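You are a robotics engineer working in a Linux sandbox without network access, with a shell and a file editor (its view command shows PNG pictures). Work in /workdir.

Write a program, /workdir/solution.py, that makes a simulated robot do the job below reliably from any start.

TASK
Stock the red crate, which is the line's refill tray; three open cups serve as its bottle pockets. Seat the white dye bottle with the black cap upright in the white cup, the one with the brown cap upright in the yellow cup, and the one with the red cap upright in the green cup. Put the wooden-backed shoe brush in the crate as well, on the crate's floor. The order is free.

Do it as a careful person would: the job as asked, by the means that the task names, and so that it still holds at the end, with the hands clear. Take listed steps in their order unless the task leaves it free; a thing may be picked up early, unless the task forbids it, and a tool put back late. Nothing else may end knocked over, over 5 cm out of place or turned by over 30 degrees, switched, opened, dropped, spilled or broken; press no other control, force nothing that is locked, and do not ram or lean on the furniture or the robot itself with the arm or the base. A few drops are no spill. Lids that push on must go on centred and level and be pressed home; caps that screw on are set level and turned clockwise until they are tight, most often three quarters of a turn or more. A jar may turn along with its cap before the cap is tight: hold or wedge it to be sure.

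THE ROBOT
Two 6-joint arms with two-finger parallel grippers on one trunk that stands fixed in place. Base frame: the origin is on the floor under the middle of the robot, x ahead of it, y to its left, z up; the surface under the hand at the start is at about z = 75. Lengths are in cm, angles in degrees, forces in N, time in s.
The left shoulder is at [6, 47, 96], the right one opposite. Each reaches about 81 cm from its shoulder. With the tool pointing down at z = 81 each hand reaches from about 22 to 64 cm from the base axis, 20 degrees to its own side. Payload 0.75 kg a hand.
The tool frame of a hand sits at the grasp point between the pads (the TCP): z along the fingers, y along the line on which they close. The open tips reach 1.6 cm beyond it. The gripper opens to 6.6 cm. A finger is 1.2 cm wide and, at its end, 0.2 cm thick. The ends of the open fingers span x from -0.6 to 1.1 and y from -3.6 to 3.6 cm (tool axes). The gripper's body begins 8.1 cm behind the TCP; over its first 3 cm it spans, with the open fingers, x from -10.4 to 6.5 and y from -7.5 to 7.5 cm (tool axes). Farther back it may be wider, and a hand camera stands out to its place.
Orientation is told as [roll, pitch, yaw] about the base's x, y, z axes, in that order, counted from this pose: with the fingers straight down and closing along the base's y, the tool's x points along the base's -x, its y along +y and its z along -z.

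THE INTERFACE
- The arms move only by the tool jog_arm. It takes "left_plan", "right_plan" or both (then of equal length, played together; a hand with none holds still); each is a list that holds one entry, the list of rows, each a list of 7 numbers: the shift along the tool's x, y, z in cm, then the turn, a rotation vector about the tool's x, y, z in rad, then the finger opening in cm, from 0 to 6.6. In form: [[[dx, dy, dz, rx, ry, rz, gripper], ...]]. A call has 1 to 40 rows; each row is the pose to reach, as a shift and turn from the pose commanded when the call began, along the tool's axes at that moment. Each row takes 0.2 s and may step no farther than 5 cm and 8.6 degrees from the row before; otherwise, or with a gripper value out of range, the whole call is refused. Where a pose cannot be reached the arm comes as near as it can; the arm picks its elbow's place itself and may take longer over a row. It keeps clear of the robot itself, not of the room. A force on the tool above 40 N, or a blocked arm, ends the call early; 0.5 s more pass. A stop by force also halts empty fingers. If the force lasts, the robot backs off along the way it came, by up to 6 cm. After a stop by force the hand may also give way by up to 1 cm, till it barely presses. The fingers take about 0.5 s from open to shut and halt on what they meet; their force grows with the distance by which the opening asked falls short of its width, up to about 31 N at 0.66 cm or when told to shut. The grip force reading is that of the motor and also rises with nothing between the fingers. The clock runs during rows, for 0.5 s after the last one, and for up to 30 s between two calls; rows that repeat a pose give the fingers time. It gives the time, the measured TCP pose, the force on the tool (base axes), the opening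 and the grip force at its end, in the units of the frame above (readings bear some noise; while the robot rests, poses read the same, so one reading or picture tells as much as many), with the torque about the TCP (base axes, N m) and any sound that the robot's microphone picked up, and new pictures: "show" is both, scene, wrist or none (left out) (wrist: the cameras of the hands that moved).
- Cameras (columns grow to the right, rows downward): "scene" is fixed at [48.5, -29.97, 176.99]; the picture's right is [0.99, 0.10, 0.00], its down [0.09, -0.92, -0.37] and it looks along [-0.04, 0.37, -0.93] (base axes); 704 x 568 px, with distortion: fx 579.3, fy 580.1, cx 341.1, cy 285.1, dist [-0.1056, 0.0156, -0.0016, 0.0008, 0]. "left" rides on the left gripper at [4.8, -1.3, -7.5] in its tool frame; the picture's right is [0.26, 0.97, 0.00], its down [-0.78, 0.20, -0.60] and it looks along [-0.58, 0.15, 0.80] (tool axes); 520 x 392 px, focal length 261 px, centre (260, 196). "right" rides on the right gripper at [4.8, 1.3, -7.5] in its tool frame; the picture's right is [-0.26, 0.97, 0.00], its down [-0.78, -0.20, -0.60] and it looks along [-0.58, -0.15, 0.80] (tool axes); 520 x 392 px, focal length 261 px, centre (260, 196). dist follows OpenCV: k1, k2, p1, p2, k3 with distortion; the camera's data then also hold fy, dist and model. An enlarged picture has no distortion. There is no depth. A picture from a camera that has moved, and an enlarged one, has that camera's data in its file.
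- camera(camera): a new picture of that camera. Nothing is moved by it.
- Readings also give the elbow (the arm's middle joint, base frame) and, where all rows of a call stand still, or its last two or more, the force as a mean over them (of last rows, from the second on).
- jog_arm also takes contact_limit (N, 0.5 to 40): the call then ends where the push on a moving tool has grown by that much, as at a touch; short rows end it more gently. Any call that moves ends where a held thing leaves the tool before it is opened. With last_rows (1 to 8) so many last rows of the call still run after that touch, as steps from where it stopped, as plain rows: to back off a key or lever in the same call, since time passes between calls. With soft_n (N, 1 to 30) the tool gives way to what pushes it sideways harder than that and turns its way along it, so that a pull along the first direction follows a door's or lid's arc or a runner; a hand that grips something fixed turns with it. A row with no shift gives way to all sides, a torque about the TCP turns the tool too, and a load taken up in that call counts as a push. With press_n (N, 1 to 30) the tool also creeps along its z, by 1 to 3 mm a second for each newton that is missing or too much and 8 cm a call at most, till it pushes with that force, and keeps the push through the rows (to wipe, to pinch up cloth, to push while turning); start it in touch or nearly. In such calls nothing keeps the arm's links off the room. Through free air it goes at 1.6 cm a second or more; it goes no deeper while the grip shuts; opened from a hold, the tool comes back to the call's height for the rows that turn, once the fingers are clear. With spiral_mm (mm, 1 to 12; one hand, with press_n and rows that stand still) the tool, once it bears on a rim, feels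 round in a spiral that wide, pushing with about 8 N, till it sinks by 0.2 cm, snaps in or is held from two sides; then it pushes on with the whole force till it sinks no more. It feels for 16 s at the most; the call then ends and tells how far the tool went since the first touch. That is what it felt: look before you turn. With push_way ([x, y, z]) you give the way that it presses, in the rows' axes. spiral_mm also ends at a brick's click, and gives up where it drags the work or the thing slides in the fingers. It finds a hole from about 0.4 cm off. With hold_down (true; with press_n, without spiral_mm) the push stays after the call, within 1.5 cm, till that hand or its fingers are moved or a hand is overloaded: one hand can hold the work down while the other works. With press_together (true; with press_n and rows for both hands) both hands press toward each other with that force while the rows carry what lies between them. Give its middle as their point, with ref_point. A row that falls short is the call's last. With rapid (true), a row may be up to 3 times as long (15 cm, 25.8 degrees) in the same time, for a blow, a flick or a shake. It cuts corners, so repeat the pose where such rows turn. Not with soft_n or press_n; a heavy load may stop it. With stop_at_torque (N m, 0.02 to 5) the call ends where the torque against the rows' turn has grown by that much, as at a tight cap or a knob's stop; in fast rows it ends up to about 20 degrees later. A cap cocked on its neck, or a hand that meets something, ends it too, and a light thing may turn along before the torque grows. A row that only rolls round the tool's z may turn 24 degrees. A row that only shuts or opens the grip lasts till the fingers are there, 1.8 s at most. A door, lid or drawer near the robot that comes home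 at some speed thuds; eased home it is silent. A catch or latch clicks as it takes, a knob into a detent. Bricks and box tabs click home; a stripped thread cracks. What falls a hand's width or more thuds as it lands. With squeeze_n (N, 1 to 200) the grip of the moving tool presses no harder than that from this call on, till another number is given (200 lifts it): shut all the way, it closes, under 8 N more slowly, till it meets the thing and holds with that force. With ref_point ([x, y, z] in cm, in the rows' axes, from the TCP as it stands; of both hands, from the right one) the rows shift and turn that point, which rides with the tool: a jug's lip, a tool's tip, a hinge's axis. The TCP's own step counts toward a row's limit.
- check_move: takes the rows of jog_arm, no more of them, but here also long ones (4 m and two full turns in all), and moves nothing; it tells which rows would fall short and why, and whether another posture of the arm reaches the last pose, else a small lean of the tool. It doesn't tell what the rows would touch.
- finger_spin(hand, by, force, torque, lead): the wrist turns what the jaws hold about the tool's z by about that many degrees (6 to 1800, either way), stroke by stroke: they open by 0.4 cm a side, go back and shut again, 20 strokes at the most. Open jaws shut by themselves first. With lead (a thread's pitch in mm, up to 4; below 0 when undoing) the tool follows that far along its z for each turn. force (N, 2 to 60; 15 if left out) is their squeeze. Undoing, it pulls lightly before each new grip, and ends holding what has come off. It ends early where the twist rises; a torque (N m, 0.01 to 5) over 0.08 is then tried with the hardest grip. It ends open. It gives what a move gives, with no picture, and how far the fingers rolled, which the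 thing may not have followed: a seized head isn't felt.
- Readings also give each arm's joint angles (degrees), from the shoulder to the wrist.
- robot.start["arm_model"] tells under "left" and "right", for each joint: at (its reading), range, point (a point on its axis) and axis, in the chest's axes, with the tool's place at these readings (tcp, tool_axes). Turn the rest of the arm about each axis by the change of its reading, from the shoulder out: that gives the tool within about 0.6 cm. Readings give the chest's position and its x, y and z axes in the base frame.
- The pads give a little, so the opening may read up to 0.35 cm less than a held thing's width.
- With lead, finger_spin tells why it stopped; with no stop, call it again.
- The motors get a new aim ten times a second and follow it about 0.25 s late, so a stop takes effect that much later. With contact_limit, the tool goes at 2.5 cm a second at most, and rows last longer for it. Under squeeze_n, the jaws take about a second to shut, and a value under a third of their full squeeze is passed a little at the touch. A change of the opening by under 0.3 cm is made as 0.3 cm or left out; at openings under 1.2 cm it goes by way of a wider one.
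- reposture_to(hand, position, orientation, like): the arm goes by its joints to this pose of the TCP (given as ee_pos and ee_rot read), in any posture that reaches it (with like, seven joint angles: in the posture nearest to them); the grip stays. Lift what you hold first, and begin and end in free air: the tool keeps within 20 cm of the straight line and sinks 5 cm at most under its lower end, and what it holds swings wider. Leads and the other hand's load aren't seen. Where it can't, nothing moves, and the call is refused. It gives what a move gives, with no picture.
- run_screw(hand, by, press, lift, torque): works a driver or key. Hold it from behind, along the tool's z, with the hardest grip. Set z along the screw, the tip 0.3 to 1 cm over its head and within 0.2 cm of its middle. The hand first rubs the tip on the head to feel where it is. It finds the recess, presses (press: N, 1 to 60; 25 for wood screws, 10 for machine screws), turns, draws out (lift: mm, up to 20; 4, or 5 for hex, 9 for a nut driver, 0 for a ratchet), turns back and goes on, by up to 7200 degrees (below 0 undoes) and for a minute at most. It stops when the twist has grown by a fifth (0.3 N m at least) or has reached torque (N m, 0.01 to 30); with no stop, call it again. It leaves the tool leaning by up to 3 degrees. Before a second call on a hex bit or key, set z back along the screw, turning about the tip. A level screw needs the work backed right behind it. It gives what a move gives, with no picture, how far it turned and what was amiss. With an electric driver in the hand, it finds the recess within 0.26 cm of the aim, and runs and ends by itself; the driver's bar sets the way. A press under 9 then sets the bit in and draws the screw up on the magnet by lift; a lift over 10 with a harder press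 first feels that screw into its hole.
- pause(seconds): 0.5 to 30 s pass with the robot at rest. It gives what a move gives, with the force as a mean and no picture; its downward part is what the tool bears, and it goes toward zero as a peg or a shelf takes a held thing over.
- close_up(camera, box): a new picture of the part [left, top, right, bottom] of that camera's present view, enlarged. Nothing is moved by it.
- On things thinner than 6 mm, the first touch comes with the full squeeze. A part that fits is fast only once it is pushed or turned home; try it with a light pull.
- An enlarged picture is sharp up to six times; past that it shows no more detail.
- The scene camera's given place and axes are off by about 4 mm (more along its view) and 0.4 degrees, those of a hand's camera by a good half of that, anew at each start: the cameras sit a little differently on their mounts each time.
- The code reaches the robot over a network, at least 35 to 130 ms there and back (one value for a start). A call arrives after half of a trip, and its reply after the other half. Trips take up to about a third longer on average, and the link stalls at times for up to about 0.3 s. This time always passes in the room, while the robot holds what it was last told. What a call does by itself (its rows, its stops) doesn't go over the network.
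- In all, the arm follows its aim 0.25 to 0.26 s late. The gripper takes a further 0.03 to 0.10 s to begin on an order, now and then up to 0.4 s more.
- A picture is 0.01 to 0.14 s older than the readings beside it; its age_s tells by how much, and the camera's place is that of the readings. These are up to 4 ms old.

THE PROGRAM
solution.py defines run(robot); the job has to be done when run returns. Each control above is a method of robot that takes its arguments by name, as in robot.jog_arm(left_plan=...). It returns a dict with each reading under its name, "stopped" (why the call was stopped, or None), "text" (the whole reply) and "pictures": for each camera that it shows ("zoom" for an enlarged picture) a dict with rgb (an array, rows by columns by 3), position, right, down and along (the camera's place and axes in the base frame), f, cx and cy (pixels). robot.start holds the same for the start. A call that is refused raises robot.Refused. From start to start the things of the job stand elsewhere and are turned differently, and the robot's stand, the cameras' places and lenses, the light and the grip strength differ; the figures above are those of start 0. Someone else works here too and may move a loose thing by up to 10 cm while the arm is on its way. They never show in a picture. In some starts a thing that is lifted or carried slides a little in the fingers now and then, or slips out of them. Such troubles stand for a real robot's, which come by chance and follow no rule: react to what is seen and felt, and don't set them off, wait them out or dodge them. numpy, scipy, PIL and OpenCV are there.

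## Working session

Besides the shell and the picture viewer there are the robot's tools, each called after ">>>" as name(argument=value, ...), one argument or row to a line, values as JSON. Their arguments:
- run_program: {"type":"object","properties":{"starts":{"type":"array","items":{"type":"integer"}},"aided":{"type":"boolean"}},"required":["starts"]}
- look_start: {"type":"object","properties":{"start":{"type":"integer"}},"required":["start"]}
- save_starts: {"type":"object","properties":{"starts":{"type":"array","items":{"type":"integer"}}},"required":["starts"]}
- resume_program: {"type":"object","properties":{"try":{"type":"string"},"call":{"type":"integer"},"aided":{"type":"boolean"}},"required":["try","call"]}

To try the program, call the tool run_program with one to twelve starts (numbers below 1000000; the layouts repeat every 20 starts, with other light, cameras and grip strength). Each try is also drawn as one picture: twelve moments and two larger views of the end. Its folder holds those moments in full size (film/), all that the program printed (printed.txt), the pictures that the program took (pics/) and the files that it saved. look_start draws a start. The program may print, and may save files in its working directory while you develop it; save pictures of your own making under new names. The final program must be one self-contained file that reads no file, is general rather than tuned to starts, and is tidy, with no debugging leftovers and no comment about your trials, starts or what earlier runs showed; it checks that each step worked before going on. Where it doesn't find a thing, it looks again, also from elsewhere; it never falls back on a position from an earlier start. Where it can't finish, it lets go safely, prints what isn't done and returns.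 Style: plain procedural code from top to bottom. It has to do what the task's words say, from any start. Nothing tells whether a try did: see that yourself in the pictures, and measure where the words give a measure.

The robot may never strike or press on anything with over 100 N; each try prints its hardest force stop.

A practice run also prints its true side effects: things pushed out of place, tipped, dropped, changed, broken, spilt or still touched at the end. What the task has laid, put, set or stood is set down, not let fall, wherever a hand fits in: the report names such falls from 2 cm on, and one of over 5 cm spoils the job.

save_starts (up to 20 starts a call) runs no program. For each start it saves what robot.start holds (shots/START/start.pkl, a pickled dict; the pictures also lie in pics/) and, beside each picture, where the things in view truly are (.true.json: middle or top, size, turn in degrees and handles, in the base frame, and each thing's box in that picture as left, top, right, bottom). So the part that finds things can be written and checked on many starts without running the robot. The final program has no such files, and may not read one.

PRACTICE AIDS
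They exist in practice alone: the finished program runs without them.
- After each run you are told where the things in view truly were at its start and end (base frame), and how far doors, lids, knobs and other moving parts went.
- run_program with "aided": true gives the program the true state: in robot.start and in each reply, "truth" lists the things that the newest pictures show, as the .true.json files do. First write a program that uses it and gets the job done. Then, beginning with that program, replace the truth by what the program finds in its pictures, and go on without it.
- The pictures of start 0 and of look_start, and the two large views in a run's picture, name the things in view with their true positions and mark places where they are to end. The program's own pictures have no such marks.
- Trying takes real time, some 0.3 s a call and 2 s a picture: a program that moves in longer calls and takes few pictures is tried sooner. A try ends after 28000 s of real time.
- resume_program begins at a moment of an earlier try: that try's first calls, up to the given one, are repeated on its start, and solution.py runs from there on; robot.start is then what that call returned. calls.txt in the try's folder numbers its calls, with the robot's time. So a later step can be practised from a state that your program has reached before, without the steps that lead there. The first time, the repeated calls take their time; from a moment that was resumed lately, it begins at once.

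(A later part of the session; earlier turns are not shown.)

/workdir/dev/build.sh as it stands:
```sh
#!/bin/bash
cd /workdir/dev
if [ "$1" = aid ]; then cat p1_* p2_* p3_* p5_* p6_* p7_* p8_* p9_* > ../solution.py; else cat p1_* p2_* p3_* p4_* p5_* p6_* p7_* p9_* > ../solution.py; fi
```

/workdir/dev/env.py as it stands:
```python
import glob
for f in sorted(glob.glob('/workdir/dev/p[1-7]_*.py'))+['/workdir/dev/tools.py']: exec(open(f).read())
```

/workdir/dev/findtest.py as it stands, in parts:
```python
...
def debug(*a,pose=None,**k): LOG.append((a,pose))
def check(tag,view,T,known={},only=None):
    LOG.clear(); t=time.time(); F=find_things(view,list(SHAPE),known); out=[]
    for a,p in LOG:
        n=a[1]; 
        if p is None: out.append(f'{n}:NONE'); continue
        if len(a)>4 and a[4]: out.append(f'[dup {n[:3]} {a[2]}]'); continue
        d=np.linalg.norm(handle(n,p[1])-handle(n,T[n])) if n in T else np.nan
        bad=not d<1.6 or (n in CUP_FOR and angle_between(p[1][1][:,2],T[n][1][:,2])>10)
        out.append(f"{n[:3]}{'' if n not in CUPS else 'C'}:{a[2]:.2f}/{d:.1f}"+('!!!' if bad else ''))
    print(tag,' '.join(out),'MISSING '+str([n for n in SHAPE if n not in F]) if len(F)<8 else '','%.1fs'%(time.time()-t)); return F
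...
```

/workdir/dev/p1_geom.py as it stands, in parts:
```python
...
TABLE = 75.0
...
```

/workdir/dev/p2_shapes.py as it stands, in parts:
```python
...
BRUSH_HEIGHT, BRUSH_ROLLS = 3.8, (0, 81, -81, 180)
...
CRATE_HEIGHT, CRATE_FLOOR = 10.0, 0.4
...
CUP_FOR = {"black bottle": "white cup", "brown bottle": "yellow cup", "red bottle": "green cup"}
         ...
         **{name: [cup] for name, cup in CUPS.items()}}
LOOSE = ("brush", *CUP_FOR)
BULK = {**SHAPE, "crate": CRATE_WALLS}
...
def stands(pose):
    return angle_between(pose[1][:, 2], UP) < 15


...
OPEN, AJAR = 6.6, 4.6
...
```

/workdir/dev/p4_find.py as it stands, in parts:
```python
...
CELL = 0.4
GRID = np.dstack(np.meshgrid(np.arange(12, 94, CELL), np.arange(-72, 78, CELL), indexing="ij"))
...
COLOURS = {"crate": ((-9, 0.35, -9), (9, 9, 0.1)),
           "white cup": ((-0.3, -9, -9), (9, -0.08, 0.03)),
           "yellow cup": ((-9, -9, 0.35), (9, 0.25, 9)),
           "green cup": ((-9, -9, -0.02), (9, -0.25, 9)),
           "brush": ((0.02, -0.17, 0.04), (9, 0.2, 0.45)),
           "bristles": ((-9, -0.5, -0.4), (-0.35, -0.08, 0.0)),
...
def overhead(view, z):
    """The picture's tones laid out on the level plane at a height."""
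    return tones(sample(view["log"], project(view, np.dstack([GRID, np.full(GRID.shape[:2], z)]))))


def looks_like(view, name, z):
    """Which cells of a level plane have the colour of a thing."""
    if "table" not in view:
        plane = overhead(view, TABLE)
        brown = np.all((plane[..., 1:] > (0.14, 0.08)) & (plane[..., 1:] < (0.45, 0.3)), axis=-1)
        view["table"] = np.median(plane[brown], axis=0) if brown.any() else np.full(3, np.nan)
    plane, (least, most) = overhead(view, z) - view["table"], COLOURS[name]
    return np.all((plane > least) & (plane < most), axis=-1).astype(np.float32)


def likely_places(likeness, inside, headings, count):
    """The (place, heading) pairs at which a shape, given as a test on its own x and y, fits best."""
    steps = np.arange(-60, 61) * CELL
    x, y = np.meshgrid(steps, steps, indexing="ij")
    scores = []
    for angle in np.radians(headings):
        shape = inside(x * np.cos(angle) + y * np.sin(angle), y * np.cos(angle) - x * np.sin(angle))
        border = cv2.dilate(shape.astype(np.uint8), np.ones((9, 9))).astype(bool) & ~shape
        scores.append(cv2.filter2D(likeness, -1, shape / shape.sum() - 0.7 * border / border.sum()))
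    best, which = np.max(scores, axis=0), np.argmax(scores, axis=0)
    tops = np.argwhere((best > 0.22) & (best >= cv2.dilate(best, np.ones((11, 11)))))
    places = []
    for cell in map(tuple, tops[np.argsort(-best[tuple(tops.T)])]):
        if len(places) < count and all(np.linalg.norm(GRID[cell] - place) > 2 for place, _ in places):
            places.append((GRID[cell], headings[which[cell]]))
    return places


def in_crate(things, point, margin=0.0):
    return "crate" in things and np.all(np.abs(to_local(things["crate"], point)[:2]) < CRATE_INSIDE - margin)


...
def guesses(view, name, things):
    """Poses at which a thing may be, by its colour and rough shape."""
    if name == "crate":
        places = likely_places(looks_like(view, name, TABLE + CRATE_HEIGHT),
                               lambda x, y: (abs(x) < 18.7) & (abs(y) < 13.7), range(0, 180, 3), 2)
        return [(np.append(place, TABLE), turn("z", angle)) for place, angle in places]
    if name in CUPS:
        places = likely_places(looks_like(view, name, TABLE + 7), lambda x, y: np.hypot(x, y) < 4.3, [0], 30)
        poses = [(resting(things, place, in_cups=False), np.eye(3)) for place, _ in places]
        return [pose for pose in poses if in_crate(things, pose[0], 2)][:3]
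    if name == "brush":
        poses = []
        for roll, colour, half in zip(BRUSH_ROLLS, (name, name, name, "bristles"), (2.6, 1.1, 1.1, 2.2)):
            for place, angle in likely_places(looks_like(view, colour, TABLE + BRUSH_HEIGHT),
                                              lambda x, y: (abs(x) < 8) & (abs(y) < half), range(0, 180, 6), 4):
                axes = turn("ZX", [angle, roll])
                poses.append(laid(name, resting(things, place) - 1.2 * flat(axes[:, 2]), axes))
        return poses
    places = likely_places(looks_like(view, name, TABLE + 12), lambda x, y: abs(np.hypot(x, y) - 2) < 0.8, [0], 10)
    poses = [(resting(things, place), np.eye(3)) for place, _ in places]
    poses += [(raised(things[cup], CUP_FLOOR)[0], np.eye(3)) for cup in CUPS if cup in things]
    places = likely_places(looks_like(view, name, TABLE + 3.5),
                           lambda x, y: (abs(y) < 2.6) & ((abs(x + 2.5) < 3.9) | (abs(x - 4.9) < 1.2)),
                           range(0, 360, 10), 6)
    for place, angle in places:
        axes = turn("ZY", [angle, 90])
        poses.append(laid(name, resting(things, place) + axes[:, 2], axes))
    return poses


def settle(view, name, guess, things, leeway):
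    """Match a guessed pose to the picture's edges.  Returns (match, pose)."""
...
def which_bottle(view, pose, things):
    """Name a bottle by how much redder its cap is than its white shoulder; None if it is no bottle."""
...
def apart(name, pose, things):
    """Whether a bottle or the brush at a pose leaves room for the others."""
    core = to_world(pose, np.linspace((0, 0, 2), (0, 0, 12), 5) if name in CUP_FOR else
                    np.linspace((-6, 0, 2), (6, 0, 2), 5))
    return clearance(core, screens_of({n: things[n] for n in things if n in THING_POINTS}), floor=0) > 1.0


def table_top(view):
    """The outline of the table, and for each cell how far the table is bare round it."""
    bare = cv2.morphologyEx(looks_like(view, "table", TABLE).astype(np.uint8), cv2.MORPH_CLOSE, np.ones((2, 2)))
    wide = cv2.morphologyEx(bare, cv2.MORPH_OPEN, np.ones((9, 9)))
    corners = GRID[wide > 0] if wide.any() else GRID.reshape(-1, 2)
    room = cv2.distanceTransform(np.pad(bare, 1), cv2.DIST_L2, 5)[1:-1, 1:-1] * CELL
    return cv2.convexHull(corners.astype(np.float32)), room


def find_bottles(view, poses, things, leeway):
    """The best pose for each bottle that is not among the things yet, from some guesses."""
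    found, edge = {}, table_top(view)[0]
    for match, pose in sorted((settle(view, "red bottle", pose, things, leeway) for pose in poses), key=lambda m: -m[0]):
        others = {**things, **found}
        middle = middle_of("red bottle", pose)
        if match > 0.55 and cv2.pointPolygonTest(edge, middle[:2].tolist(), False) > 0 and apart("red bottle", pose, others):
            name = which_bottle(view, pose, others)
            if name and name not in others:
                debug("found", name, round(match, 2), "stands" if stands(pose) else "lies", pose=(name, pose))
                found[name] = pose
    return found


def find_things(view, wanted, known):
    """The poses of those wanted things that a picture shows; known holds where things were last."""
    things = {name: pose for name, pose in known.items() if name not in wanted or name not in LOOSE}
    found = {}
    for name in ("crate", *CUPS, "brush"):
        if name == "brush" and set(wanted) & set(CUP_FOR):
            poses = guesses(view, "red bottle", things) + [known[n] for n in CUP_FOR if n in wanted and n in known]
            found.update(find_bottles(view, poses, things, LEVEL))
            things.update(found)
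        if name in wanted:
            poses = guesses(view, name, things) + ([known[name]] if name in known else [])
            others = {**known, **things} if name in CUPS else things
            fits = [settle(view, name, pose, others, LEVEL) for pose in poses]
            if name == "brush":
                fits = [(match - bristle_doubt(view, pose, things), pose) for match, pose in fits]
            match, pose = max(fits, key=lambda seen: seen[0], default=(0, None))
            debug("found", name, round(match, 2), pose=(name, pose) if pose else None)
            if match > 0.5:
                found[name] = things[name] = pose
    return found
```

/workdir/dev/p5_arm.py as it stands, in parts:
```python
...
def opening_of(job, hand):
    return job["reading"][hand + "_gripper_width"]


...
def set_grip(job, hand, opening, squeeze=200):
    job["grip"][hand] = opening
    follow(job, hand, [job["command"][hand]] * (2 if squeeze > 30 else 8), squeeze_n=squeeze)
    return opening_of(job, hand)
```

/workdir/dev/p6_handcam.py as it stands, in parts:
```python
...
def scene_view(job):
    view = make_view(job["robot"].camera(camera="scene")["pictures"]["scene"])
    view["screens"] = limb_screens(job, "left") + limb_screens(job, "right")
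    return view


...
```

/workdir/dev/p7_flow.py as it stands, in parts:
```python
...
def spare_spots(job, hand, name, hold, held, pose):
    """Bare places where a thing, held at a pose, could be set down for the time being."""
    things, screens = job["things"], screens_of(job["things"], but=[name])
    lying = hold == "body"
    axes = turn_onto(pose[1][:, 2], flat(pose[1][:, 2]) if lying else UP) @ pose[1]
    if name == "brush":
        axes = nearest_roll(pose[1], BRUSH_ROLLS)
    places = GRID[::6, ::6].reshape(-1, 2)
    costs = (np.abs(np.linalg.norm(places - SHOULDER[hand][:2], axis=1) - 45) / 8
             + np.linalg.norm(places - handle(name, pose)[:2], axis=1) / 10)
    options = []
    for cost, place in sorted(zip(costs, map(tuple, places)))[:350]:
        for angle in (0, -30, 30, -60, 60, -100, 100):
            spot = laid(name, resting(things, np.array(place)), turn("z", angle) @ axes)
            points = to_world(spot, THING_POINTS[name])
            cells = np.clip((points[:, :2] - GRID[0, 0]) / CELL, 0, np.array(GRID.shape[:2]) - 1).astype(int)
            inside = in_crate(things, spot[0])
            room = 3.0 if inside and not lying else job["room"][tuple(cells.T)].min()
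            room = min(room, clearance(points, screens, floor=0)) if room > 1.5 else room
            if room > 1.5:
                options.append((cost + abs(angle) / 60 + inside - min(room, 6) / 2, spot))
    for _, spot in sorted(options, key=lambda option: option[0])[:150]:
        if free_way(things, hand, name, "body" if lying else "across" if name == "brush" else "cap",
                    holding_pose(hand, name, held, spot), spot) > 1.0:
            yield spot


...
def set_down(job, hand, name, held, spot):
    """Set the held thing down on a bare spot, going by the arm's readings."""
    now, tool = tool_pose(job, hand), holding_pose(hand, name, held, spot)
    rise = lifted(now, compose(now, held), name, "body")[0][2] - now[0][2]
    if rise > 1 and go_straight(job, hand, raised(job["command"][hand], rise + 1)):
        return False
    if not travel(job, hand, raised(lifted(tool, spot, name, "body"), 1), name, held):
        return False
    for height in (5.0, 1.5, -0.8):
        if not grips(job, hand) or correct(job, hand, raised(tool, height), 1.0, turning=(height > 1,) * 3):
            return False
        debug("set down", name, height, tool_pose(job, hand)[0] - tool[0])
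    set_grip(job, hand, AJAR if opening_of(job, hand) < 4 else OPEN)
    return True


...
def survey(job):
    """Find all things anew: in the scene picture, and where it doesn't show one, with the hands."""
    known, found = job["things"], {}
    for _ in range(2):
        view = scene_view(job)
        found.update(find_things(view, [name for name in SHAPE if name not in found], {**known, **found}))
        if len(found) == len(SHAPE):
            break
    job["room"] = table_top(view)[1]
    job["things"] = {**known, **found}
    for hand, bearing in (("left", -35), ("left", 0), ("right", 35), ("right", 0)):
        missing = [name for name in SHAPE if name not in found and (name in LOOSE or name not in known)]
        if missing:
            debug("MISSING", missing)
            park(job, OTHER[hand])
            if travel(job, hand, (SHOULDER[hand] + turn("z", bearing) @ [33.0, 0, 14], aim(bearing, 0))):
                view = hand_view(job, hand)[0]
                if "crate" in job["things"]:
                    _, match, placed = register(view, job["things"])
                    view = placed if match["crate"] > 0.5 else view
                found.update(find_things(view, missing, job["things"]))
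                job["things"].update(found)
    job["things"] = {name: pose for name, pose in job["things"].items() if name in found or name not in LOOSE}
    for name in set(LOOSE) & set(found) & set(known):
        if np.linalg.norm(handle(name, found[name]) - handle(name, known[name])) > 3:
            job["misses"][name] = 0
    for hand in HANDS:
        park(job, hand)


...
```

View /workdir/my/a.png

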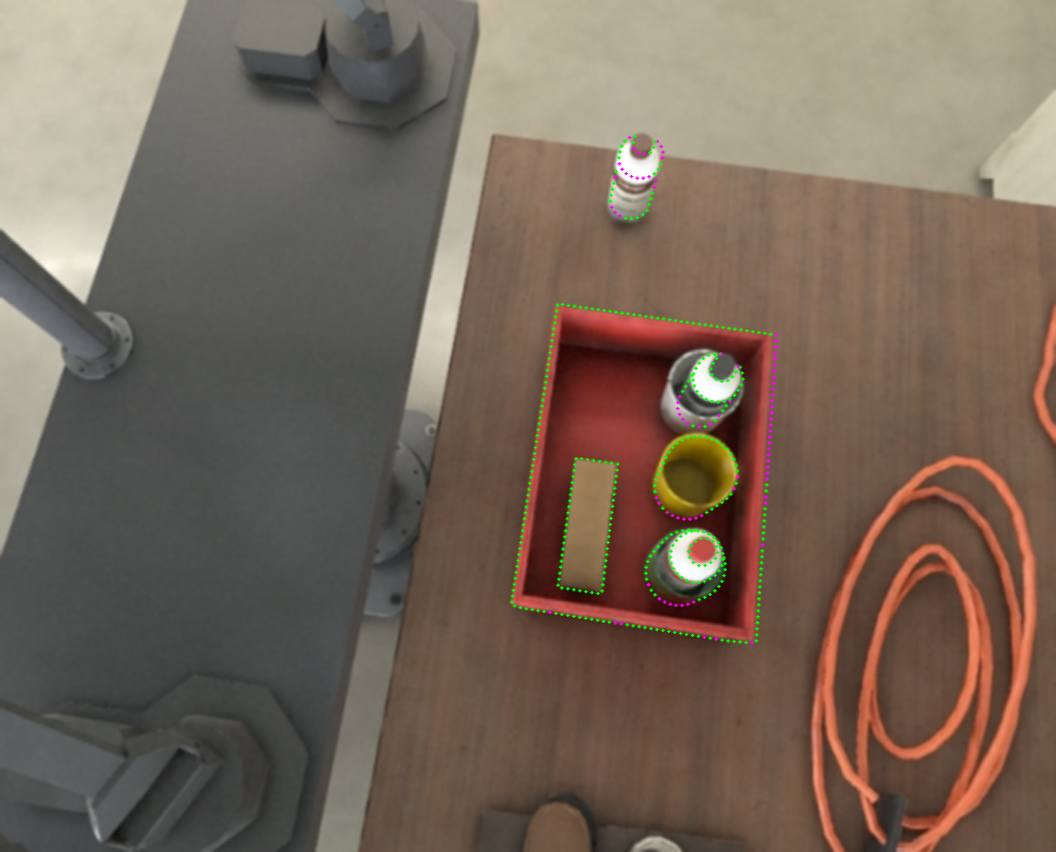

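```bash
cd /workdir; python3 - <<'EOF'
p='dev/p4_find.py'; s=open(p).read()
old=s[s.index("def likely_places"):s.index("def in_crate")]
new='''def table_top(view):
    """Which cells lie over the table, and for each cell how far the table is bare round it."""
    bare = cv2.morphologyEx(looks_like(view, "table", TABLE).astype(np.uint8), cv2.MORPH_CLOSE, np.ones((2, 2)))
    wide = cv2.morphologyEx(bare, cv2.MORPH_OPEN, np.ones((9, 9)))
    if wide.any():
        cv2.fillConvexPoly(wide, cv2.convexHull(cv2.findNonZero(wide)), 1)
    return wide > 0, cv2.distanceTransform(np.pad(bare, 1), cv2.DIST_L2, 5)[1:-1, 1:-1] * CELL


def cells_at(points):
    return tuple(np.clip((points[..., :2] - GRID[0, 0]) / CELL, 0, np.array(GRID.shape[:2]) - 1).astype(int).T)


def likely_places(view, colour, height, inside, headings, count):
    """The (place, heading) pairs at which a level shape, given as a test on its own x and y, fits best."""
    likeness, steps = looks_like(view, colour, TABLE + height), np.arange(-60, 61) * CELL
    x, y = np.meshgrid(steps, steps, indexing="ij")
    scores = []
    for angle in np.radians(headings):
        shape = inside(x * np.cos(angle) + y * np.sin(angle), y * np.cos(angle) - x * np.sin(angle))
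        border = cv2.dilate(shape.astype(np.uint8), np.ones((9, 9))).astype(bool) & ~shape
        scores.append(cv2.filter2D(likeness, -1, shape / shape.sum() - 0.7 * border / border.sum()))
    best, which = np.max(scores, axis=0), np.argmax(scores, axis=0)
    tops = np.argwhere((best > 0.22) & (best >= cv2.dilate(best, np.ones((11, 11)))) & view["over table"])
    places = []
    for cell in map(tuple, tops[np.argsort(-best[tuple(tops.T)])]):
        if len(places) < count and all(np.linalg.norm(GRID[cell] - place) > 2 for place, _ in places):
            places.append((GRID[cell], headings[which[cell]]))
    return places


'''
s=s.replace(old,new)
# drop the old table_top
a=s.index('def table_top(view):\n    """The outline'); b=s.index("def find_bottles")
s=s[:a]+s[b:]
old=s[s.index("def looks_like"):s.index("def table_top")]
new='''def looks_like(view, name, z):
    """Which cells of a level plane have the colour of a thing."""
    plane, (least, most) = overhead(view, z) - view["table"], COLOURS[name]
    return np.all((plane > least) & (plane < most), axis=-1).astype(np.float32)


'''
s=s.replace(old,new)
old=s[s.index("def table_top"):s.index("def cells_at")]
new='''def with_table(view):
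    """The view with the table's tone, the cells that lie over the table, and how far it is bare round each."""
    plane = overhead(view, TABLE)
    brown = np.all((plane[..., 1:] > (0.14, 0.08)) & (plane[..., 1:] < (0.45, 0.3)), axis=-1)
    view = {**view, "table": np.median(plane[brown], axis=0) if brown.any() else np.full(3, np.nan)}
    bare = cv2.morphologyEx(looks_like(view, "table", TABLE).astype(np.uint8), cv2.MORPH_CLOSE, np.ones((2, 2)))
    wide = cv2.morphologyEx(bare, cv2.MORPH_OPEN, np.ones((9, 9)))
    if wide.any():
        cv2.fillConvexPoly(wide, cv2.convexHull(cv2.findNonZero(wide)), 1)
    room = cv2.distanceTransform(np.pad(bare, 1), cv2.DIST_L2, 5)[1:-1, 1:-1] * CELL
    return {**view, "over table": wide > 0, "room": room}


'''
s=s.replace(old,new)
s=s.replace('''likely_places(looks_like(view, name, TABLE + CRATE_HEIGHT),
                               lambda x, y: (abs(x) < 18.7) & (abs(y) < 13.7), range(0, 180, 3), 2)''','''likely_places(view, name, CRATE_HEIGHT,
                               lambda x, y: (abs(x) < 18.7) & (abs(y) < 13.7), range(0, 180, 3), 2)''')
s=s.replace("likely_places(looks_like(view, name, TABLE + 7), lambda","likely_places(view, name, 7, lambda")
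s=s.replace("likely_places(looks_like(view, colour, TABLE + BRUSH_HEIGHT),","likely_places(view, colour, BRUSH_HEIGHT,")
s=s.replace("likely_places(looks_like(view, name, TABLE + 12), lambda","likely_places(view, name, 12, lambda")
s=s.replace("likely_places(looks_like(view, name, TABLE + 3.5),","likely_places(view, name, 3.5,")
old=s[s.index("def find_bottles"):s.index("def find_things")]
new='''def find_bottles(view, poses, things, leeway):
    """The best pose for each bottle that is not among the things yet, from some guesses."""
    found, fits = {}, [settle(view, BOTTLES[0], pose, things, leeway) for pose in poses]
    for match, pose in sorted(fits, key=lambda seen: -seen[0]):
        others = {**things, **found}
        if match > 0.55 and apart(BOTTLES[0], pose, others):
            name = which_bottle(view, pose, others)
            if name and name not in others:
                debug("found", name, round(match, 2), "stands" if stands(pose) else "lies", pose=(name, pose))
                found[name] = pose
    return found


'''
s=s.replace(old,new)
s=s.replace('guesses(view, "red bottle", things)','guesses(view, BOTTLES[0], things)')
open(p,'w').write(s)
p='dev/p2_shapes.py'; s=open(p).read()
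s=s.replace('LOOSE = ("brush", *CUP_FOR)','BOTTLES = tuple(CUP_FOR)\nLOOSE = ("brush", *BOTTLES)')
open(p,'w').write(s)
p='dev/p7_flow.py'; s=open(p).read()
s=s.replace('''            cells = np.clip((points[:, :2] - GRID[0, 0]) / CELL, 0, np.array(GRID.shape[:2]) - 1).astype(int)
''','').replace('job["room"][tuple(cells.T)].min()','job["room"][cells_at(points)].min()')
s=s.replace('''        view = scene_view(job)
        found.update(''','''        view = with_table(scene_view(job))
        found.update(''').replace('job["room"] = table_top(view)[1]','job["room"] = view["room"]')
s=s.replace("found.update(find_things(view, missing, job[\"things\"]))","found.update(find_things(with_table(view), missing, job[\"things\"]))")
s=s.replace('''    set_grip(job, hand, AJAR if opening_of(job, hand) < 4 else OPEN)
''','''    set_grip(job, hand, AJAR if opening_of(job, hand) < 4 else OPEN)
    job["things"][name] = spot
''')
open(p,'w').write(s)
EOF
sed -i 's/F=find_things(view,/F=find_things(with_table(view),/' dev/findtest.py; time python3 dev/findtest.py; time python3 dev/findtest.py 17/7 18/9 16/9 10/7 | cut -c1-200
```

```text
0 cra:0.89/0.5 whiC:0.88/0.6 yelC:0.93/0.5 greC:0.78/0.4 red:0.98/0.2 bla:0.91/0.6 bro:0.89/0.7 bru:1.00/0.4  2.4s
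1 cra:0.85/0.6 whiC:0.95/0.8 yelC:0.94/0.6 greC:0.80/0.8 red:0.99/0.7 bro:0.73/0.8 bru:1.00/0.6 MISSING ['black bottle'] 2.3s
2 cra:0.72/0.2 whiC:0.98/0.7 yelC:0.95/0.6 greC:0.74/0.6 red:1.00/0.5 bla:0.88/0.9 bro:0.87/0.9 bru:1.00/0.5  2.5s
3 cra:0.93/0.4 whiC:0.98/0.4 yelC:1.00/0.5 greC:0.82/0.3 red:1.00/0.4 bla:0.97/0.4 bro:0.96/0.4 bru:1.00/0.4  2.7s
4 cra:0.90/0.4 whiC:0.89/0.2 yelC:0.91/0.3 greC:0.76/0.1 red:0.94/0.2 bro:0.79/0.2 bru:1.00/0.1 MISSING ['black bottle'] 2.3s
5 cra:0.94/0.8 whiC:1.00/0.8 yelC:0.98/0.9 greC:1.00/0.9 red:1.00/0.8 bru:0.82/0.9 MISSING ['black bottle', 'brown bottle'] 2.4s
6 cra:0.97/0.3 whiC:1.00/0.3 yelC:0.95/0.4 greC:0.97/0.3 bla:1.00/0.3 red:1.00/0.4 bro:1.00/0.3 bru:0.79/0.5  2.4s
7 cra:0.83/0.3 whiC:0.98/0.3 yelC:0.77/0.3 greC:0.79/0.2 red:1.00/0.2 bla:0.97/0.3 bro:0.86/0.3 bru:1.00/0.2  2.1s
8 cra:0.87/1.5 whiC:0.97/1.4 yelC:1.00/1.4 greC:0.69/1.2 red:1.00/1.1 bla:0.91/1.4 bro:0.85/1.5 bru:1.00/1.3  2.6s
9 cra:0.87/0.8 whiC:0.95/0.6 yelC:0.93/0.7 greC:0.66/0.6 red:0.96/0.7 bro:0.91/0.6 bla:0.91/0.6 bru:1.00/0.7  2.4s
10 cra:0.90/0.5 whiC:1.00/0.5 yelC:0.97/0.6 greC:1.00/0.4 bro:1.00/0.6 bla:0.97/0.6 red:0.96/0.3 bru:1.00/0.4  2.2s
11 cra:0.90/0.5 whiC:0.95/0.6 yelC:0.85/0.5 greC:0.85/0.5 red:1.00/0.1 bro:0.88/0.8 bla:0.87/0.7 bru:1.00/0.3  2.1s
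12 cra:0.89/0.5 whiC:1.00/0.5 yelC:0.99/0.5 greC:0.85/0.3 bro:0.95/0.6 bla:0.93/0.6 red:0.92/0.1 bru:1.00/0.2  2.5s
13 cra:0.88/0.4 whiC:0.93/0.3 yelC:0.88/0.3 greC:0.78/0.3 red:0.98/0.3 bro:0.91/0.3 bla:0.90/0.3 bru:1.00/0.3  2.3s
14 cra:0.94/0.7 whiC:0.95/0.8 yelC:0.97/0.7 greC:0.93/0.7 red:1.00/0.6 bla:0.98/0.8 bro:0.89/0.8 bru:1.00/0.7  2.3s
15 cra:0.91/0.8 whiC:1.00/1.0 yelC:1.00/0.8 greC:0.75/0.9 red:0.98/0.9 bro:0.94/1.0 bla:0.90/1.0 bru:1.00/0.8  2.4s
16 cra:0.97/0.9 whiC:0.98/0.9 yelC:1.00/0.9 greC:0.97/0.7 red:1.00/0.7 bro:0.95/0.9 bla:0.91/1.0 bru:1.00/0.7  2.6s
17 cra:0.86/0.3 whiC:0.87/0.4 yelC:1.00/0.4 greC:0.83/0.5 red:0.97/0.5 bla:0.79/0.4 bro:0.75/0.4 bru:1.00/0.5  2.2s
18 cra:0.95/0.6 whiC:1.00/0.7 yelC:1.00/0.7 greC:1.00/0.8 red:1.00/0.8 bro:0.96/0.6 bla:0.95/0.6 bru:0.99/0.7  2.5s
19 cra:0.95/0.7 whiC:1.00/0.9 yelC:0.99/0.6 greC:0.94/0.7 red:0.94/0.6 bro:0.87/1.0 bru:1.00/0.6 MISSING ['black bottle'] 2.6s
17/7:1 cra:0.95/0.3 whiC:0.98/nan!!! yelC:0.76/0.4 green cup:NONE bla:0.99/0.3 bro:0.95/13.8!!! red:0.95/0.5 bru:1.00/0.3 MISSING ['green cup'] 1.9s
17/7:2 cra:0.94/0.3 whiC:0.99/nan!!! yelC:0.79/0.4 green cup:NONE bla:0.99/0.3 bro:0.96/13.8!!! red:0.95/0.5 bru:1.00/0.3 MISSING ['green cup'] 1.9s
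17/7:15 cra:0.93/0.3 whiC:0.97/0.3 yelC:0.79/0.4 green cup:NONE bla:1.00/0.3 bro:0.95/13.8!!! red:0.95/0.5 bru:0.45/1.7!!! MISSING ['brush', 'green cup'] 2.3s
17/7:28 cra:0.93/0.3 whiC:1.00/0.3 yelC:0.79/0.4 green cup:NONE bla:1.00/0.3 bro:0.98/13.8!!! red:0.95/0.5 bru:1.00/0.4 MISSING ['green cup'] 2.1s
17/7:33 cra:0.92/0.3 whiC:0.98/0.3 yelC:0.79/0.4 green cup:NONE bla:1.00/0.3 red:0.95/0.5 bro:0.93/0.3 bru:0.47/2.4!!! MISSING ['brush', 'green cup'] 2.1s
17/7:63 cra:0.89/0.3 whiC:0.95/0.3 yelC:0.91/0.4 green cup:NONE bla:0.97/0.3 bro:0.95/13.8!!! red:0.95/0.5 bru:0.99/0.2 MISSING ['green cup'] 2.0s
17/7:66 cra:0.88/0.3 whiC:0.95/0.3 yelC:0.71/0.4 green cup:NONE bla:0.97/0.3 bro:0.96/0.3 red:0.95/0.5 bru:0.98/0.2 MISSING ['green cup'] 1.9s
17/7:84 cra:0.91/0.3 whiC:0.95/0.3 yelC:0.74/0.4 green cup:NONE bla:0.97/0.3 red:0.96/0.5 bro:0.96/0.3 bru:0.99/0.2 MISSING ['green cup'] 1.9s
17/7:85 cra:0.90/0.3 whiC:0.95/0.3 yelC:0.71/0.4 green cup:NONE bla:0.97/0.3 red:0.96/0.5 bro:0.96/0.3 bru:0.99/0.2 MISSING ['green cup'] 1.9s
17/7:93 cra:0.74/0.4 whiC:0.95/0.3 yelC:0.96/0.3 green cup:NONE bla:0.97/0.3 bro:0.97/0.3 red:0.96/0.5 bru:0.55/0.2 MISSING ['green cup'] 2.2s
17/7:117 cra:0.91/0.3 whiC:0.93/0.3 yelC:0.60/0.5 green cup:NONE bro:0.97/0.2 bla:0.97/0.3 red:0.95/0.5 bru:0.99/0.2 MISSING ['green cup'] 1.9s
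18/9:2 cra:0.84/0.7 whiC:0.95/0.6 yelC:0.99/0.7 greC:0.66/0.6 red:1.00/0.7 bla:0.93/0.6 bro:0.91/0.6 bru:0.93/0.7  2.2s
18/9:7 cra:0.86/0.7 whiC:0.94/0.6 yelC:0.99/0.6 greC:0.66/0.6 bro:0.90/0.6 bla:0.90/0.6 bru:0.93/0.7 MISSING ['red bottle'] 2.0s
18/9:28 cra:0.84/0.7 whiC:0.95/0.6 yelC:0.96/0.7 greC:0.66/0.6 red:1.00/0.7 bla:0.91/0.6 bro:0.91/0.6 bru:0.93/0.7  2.1s
18/9:33 cra:0.85/0.7 whiC:0.95/0.6 yelC:0.99/0.7 greC:0.66/0.6 bro:0.91/0.6 bla:0.90/0.6 bru:0.85/0.7 MISSING ['red bottle'] 2.1s
18/9:51 cra:0.92/0.4 whiC:0.97/0.6 yelC:0.94/0.6 greC:0.66/0.6 red:1.00/0.7 bla:0.93/0.6 bro:0.91/0.6 bru:0.93/0.7  2.3s
18/9:61 cra:0.84/0.7 whiC:0.95/0.6 yelC:0.93/0.7 greC:0.66/0.6 red:1.00/0.7 bla:0.91/0.6 bro:0.91/0.6 bru:0.93/0.6  2.1s
18/9:66 cra:0.86/0.7 whiC:0.95/0.6 yelC:0.96/0.7 greC:0.66/0.6 bla:0.90/0.6 bro:0.90/0.6 bru:0.81/0.9 MISSING ['red bottle'] 2.3s
18/9:72 cra:0.84/0.7 whiC:0.97/0.6 yelC:0.96/0.7 greC:0.66/0.6 red:1.00/0.7 bla:0.93/0.6 bro:0.91/0.6 bru:0.93/0.6  2.1s
18/9:77 cra:0.78/0.7 whiC:0.95/0.6 yelC:0.99/0.7 greC:0.66/0.6 red:1.00/0.7 bla:0.93/0.6 bro:0.91/0.6 bru:0.93/0.6  2.1s
18/9:101 cra:0.84/0.7 whiC:0.95/0.6 yelC:0.94/0.6 greC:0.66/0.6 red:1.00/0.7 bla:0.96/0.6 bro:0.94/0.6 bru:0.93/0.6  2.1s
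18/9:106 cra:0.82/0.7 whiC:0.95/0.6 yelC:0.99/0.7 greC:0.66/0.6 red:1.00/0.7 bla:0.97/0.6 bro:0.94/0.6 bru:0.93/0.7  2.0s
18/9:130 cra:0.85/0.7 whiC:0.97/0.6 yellow cup:NONE greC:0.66/0.6 red:1.00/0.7 bla:0.96/0.6 bro:0.90/0.7 bru:0.93/0.6 MISSING ['yellow cup'] 2.0s
18/9:135 cra:0.85/0.7 whiC:0.97/0.6 yellow cup:NONE greC:0.66/0.6 red:1.00/0.7 bla:0.96/0.6 bro:0.90/0.7 bru:0.95/0.7 MISSING ['yellow cup'] 2.0s
18/9:159 cra:0.90/0.7 whiC:0.96/0.6 yellow cup:NONE green cup:NONE red:1.00/0.7 bla:0.96/0.6 bro:0.88/0.7 bru:0.93/0.6 MISSING ['yellow cup', 'green cup'] 1.9s
18/9:162 cra:0.91/0.7 whiC:0.97/0.6 yellow cup:NONE green cup:NONE red:0.98/0.7 bla:0.96/0.6 bro:0.89/0.7 bru:0.76/0.7 MISSING ['yellow cup', 'green cup'] 2.0s
18/9:167 cra:0.90/0.7 whiC:0.97/0.6 yellow cup:NONE green cup:NONE red:0.98/0.7 bla:0.95/0.6 bro:0.88/0.7 bru:0.93/0.6 MISSING ['yellow cup', 'green cup'] 1.8s
18/9:174 cra:0.91/0.7 whiC:0.96/0.6 yellow cup:NONE green cup:NONE red:1.00/0.7 bla:0.95/0.6 bro:0.88/0.7 bru:0.93/0.6 MISSING ['yellow cup', 'green cup'] 1.8s
18/9:177 cra:0.90/0.7 whiC:0.97/0.6 yellow cup:NONE green cup:NONE red:0.98/0.7 bla:0.95/0.6 bro:0.88/0.7 bru:0.71/2.3!!! MISSING ['yellow cup', 'green cup'] 1.9s
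18/9:182 cra:0.89/0.7 whiC:0.97/0.6 yellow cup:NONE green cup:NONE red:1.00/0.7 bla:0.95/0.6 bro:0.89/0.7 bru:0.95/0.7 MISSING ['yellow cup', 'green cup'] 1.8s
18/9:185 cra:0.91/0.7 whiC:0.97/0.6 yellow cup:NONE green cup:NONE red:1.00/0.7 bla:0.95/0.6 bro:0.88/0.7 bru:0.79/0.7 MISSING ['yellow cup', 'green cup'] 1.8s
18/9:204 cra:0.91/0.7 whiC:0.96/0.6 yellow cup:NONE green cup:NONE red:0.98/0.7 bla:0.96/0.6 bro:0.88/0.7 bru:0.93/0.7 MISSING ['yellow cup', 'green cup'] 1.8s
18/9:209 cra:0.92/0.7 whiC:0.97/0.6 yellow cup:NONE green cup:NONE red:1.00/0.7 bla:0.96/0.6 bro:0.88/0.7 bru:0.93/0.7 MISSING ['yellow cup', 'green cup'] 1.9s
18/9:239 cra:0.94/0.7 whiC:0.97/0.6 yellow cup:NONE green cup:NONE red:0.98/0.7 bla:0.97/0.5 bro:0.89/0.7 bru:0.85/0.7 MISSING ['yellow cup', 'green cup'] 2.1s
16/9:1 cra:0.91/0.7 whiC:0.98/nan!!! yellow cup:NONE greC:0.66/0.6 red:0.99/13.8!!! bla:0.95/0.6 bro:0.91/0.7 bru:0.86/0.7 MISSING ['yellow cup'] 2.1s
16/9:2 cra:0.91/0.7 whiC:0.99/nan!!! yellow cup:NONE greC:0.66/0.6 red:0.99/13.8!!! bla:0.94/0.6 bro:0.91/0.7 bru:0.85/0.7 MISSING ['yellow cup'] 2.1s
16/9:8 cra:0.91/0.7 whiC:0.97/0.6 yellow cup:NONE greC:0.66/0.6 red:0.99/0.6 bla:0.95/0.6 bro:0.91/0.7 bru:0.87/0.7 MISSING ['yellow cup'] 2.2s
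16/9:22 cra:0.91/0.7 whiC:0.96/0.6 yellow cup:NONE greC:0.66/0.6 red:0.99/13.7!!! bla:0.95/0.6 bro:0.91/0.7 bru:0.87/0.7 MISSING ['yellow cup'] 2.1s
16/9:25 cra:0.90/0.7 whiC:0.97/0.6 yellow cup:NONE greC:0.66/0.6 red:1.00/0.6 bla:0.95/0.6 bro:0.91/0.7 bru:0.83/0.7 MISSING ['yellow cup'] 2.2s
16/9:43 cra:0.88/0.7 whiC:0.97/0.6 yellow cup:NONE greC:0.66/0.6 red:1.00/14.0!!! bla:0.94/0.6 bro:0.91/0.7 bru:0.83/0.7 MISSING ['yellow cup'] 2.2s
16/9:46 cra:0.88/0.7 whiC:0.96/0.6 yellow cup:NONE greC:0.66/0.6 bla:0.95/0.6 bro:0.91/0.7 bru:0.83/0.7 MISSING ['red bottle', 'yellow cup'] 2.2s
16/9:64 cra:0.92/0.7 whiC:0.96/0.6 yellow cup:NONE greC:0.66/0.6 red:1.00/0.7 bla:0.95/0.6 bro:0.91/0.7 bru:0.83/0.7 MISSING ['yellow cup'] 2.1s
16/9:69 cra:0.92/0.7 whiC:0.97/0.6 yellow cup:NONE greC:0.66/0.6 red:1.00/0.7 bla:0.96/0.6 bro:0.91/0.7 bru:0.83/0.7 MISSING ['yellow cup'] 2.1s
16/9:93 cra:0.93/0.7 whiC:0.99/0.6 yellow cup:NONE green cup:NONE red:0.96/0.8 bla:0.95/0.6 bro:0.89/0.7 bru:0.82/0.7 MISSING ['yellow cup', 'green cup'] 2.0s
10/7:3 cra:0.83/0.3 whiC:0.98/0.3 yelC:0.76/0.4 greC:0.80/0.2 red:1.00/0.2 bla:0.95/0.3 bro:0.87/0.3 bru:1.00/0.2  2.2s
10/7:19 cra:0.89/0.3 whiC:0.98/0.3 yelC:0.81/0.4 greC:0.80/0.3 red:1.00/0.1 bla:0.95/0.3 bro:0.85/0.3 bru:1.00/0.3  2.0s
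10/7:20 cra:0.87/0.3 whiC:0.98/0.3 yelC:0.76/0.4 greC:0.78/0.2 red:1.00/0.2 bla:0.95/0.3 bro:0.84/0.3 bru:1.00/0.3  2.0s
10/7:54 cra:0.89/0.3 whiC:0.95/0.3 yelC:0.74/0.4 greC:0.82/0.2 red:1.00/0.2 bla:1.00/0.3 bro:0.92/0.3 bru:1.00/0.3  2.0s
10/7:69 cra:0.90/0.3 whiC:0.99/0.3 yelC:0.76/0.4 greC:0.80/0.2 red:1.00/0.2 bla:0.99/0.3 bro:0.96/13.8!!! bru:1.00/0.3  2.0s
10/7:70 cra:0.91/0.3 whiC:0.98/0.3 yelC:0.79/0.4 greC:0.82/0.2 red:1.00/0.2 bla:0.99/0.3 bro:0.98/13.8!!! bru:1.00/0.3  1.9s
10/7:100 cra:0.94/0.3 whiC:0.98/0.3 yelC:0.76/0.4 green cup:NONE bla:0.99/0.3 bro:0.96/13.8!!! red:0.95/0.5 bru:1.00/0.3 MISSING ['green cup'] 1.8s
10/7:101 cra:0.95/0.3 whiC:1.00/0.3 yelC:0.74/0.4 green cup:NONE bla:0.99/0.3 bro:0.95/13.8!!! red:0.95/0.5 bru:1.00/0.3 MISSING ['green cup'] 1.7s
real	0m48.459s
user	0m47.528s
sys	0m0.497s

real	1m46.497s
user	1m43.114s
sys	0m1.163s
```

```bash
cd /workdir; dev/build.sh; python3 -c "import solution"; rm -f runs/018_start9/log.pkl runs/003_start0/log.pkl
```

```text
(no output)
```

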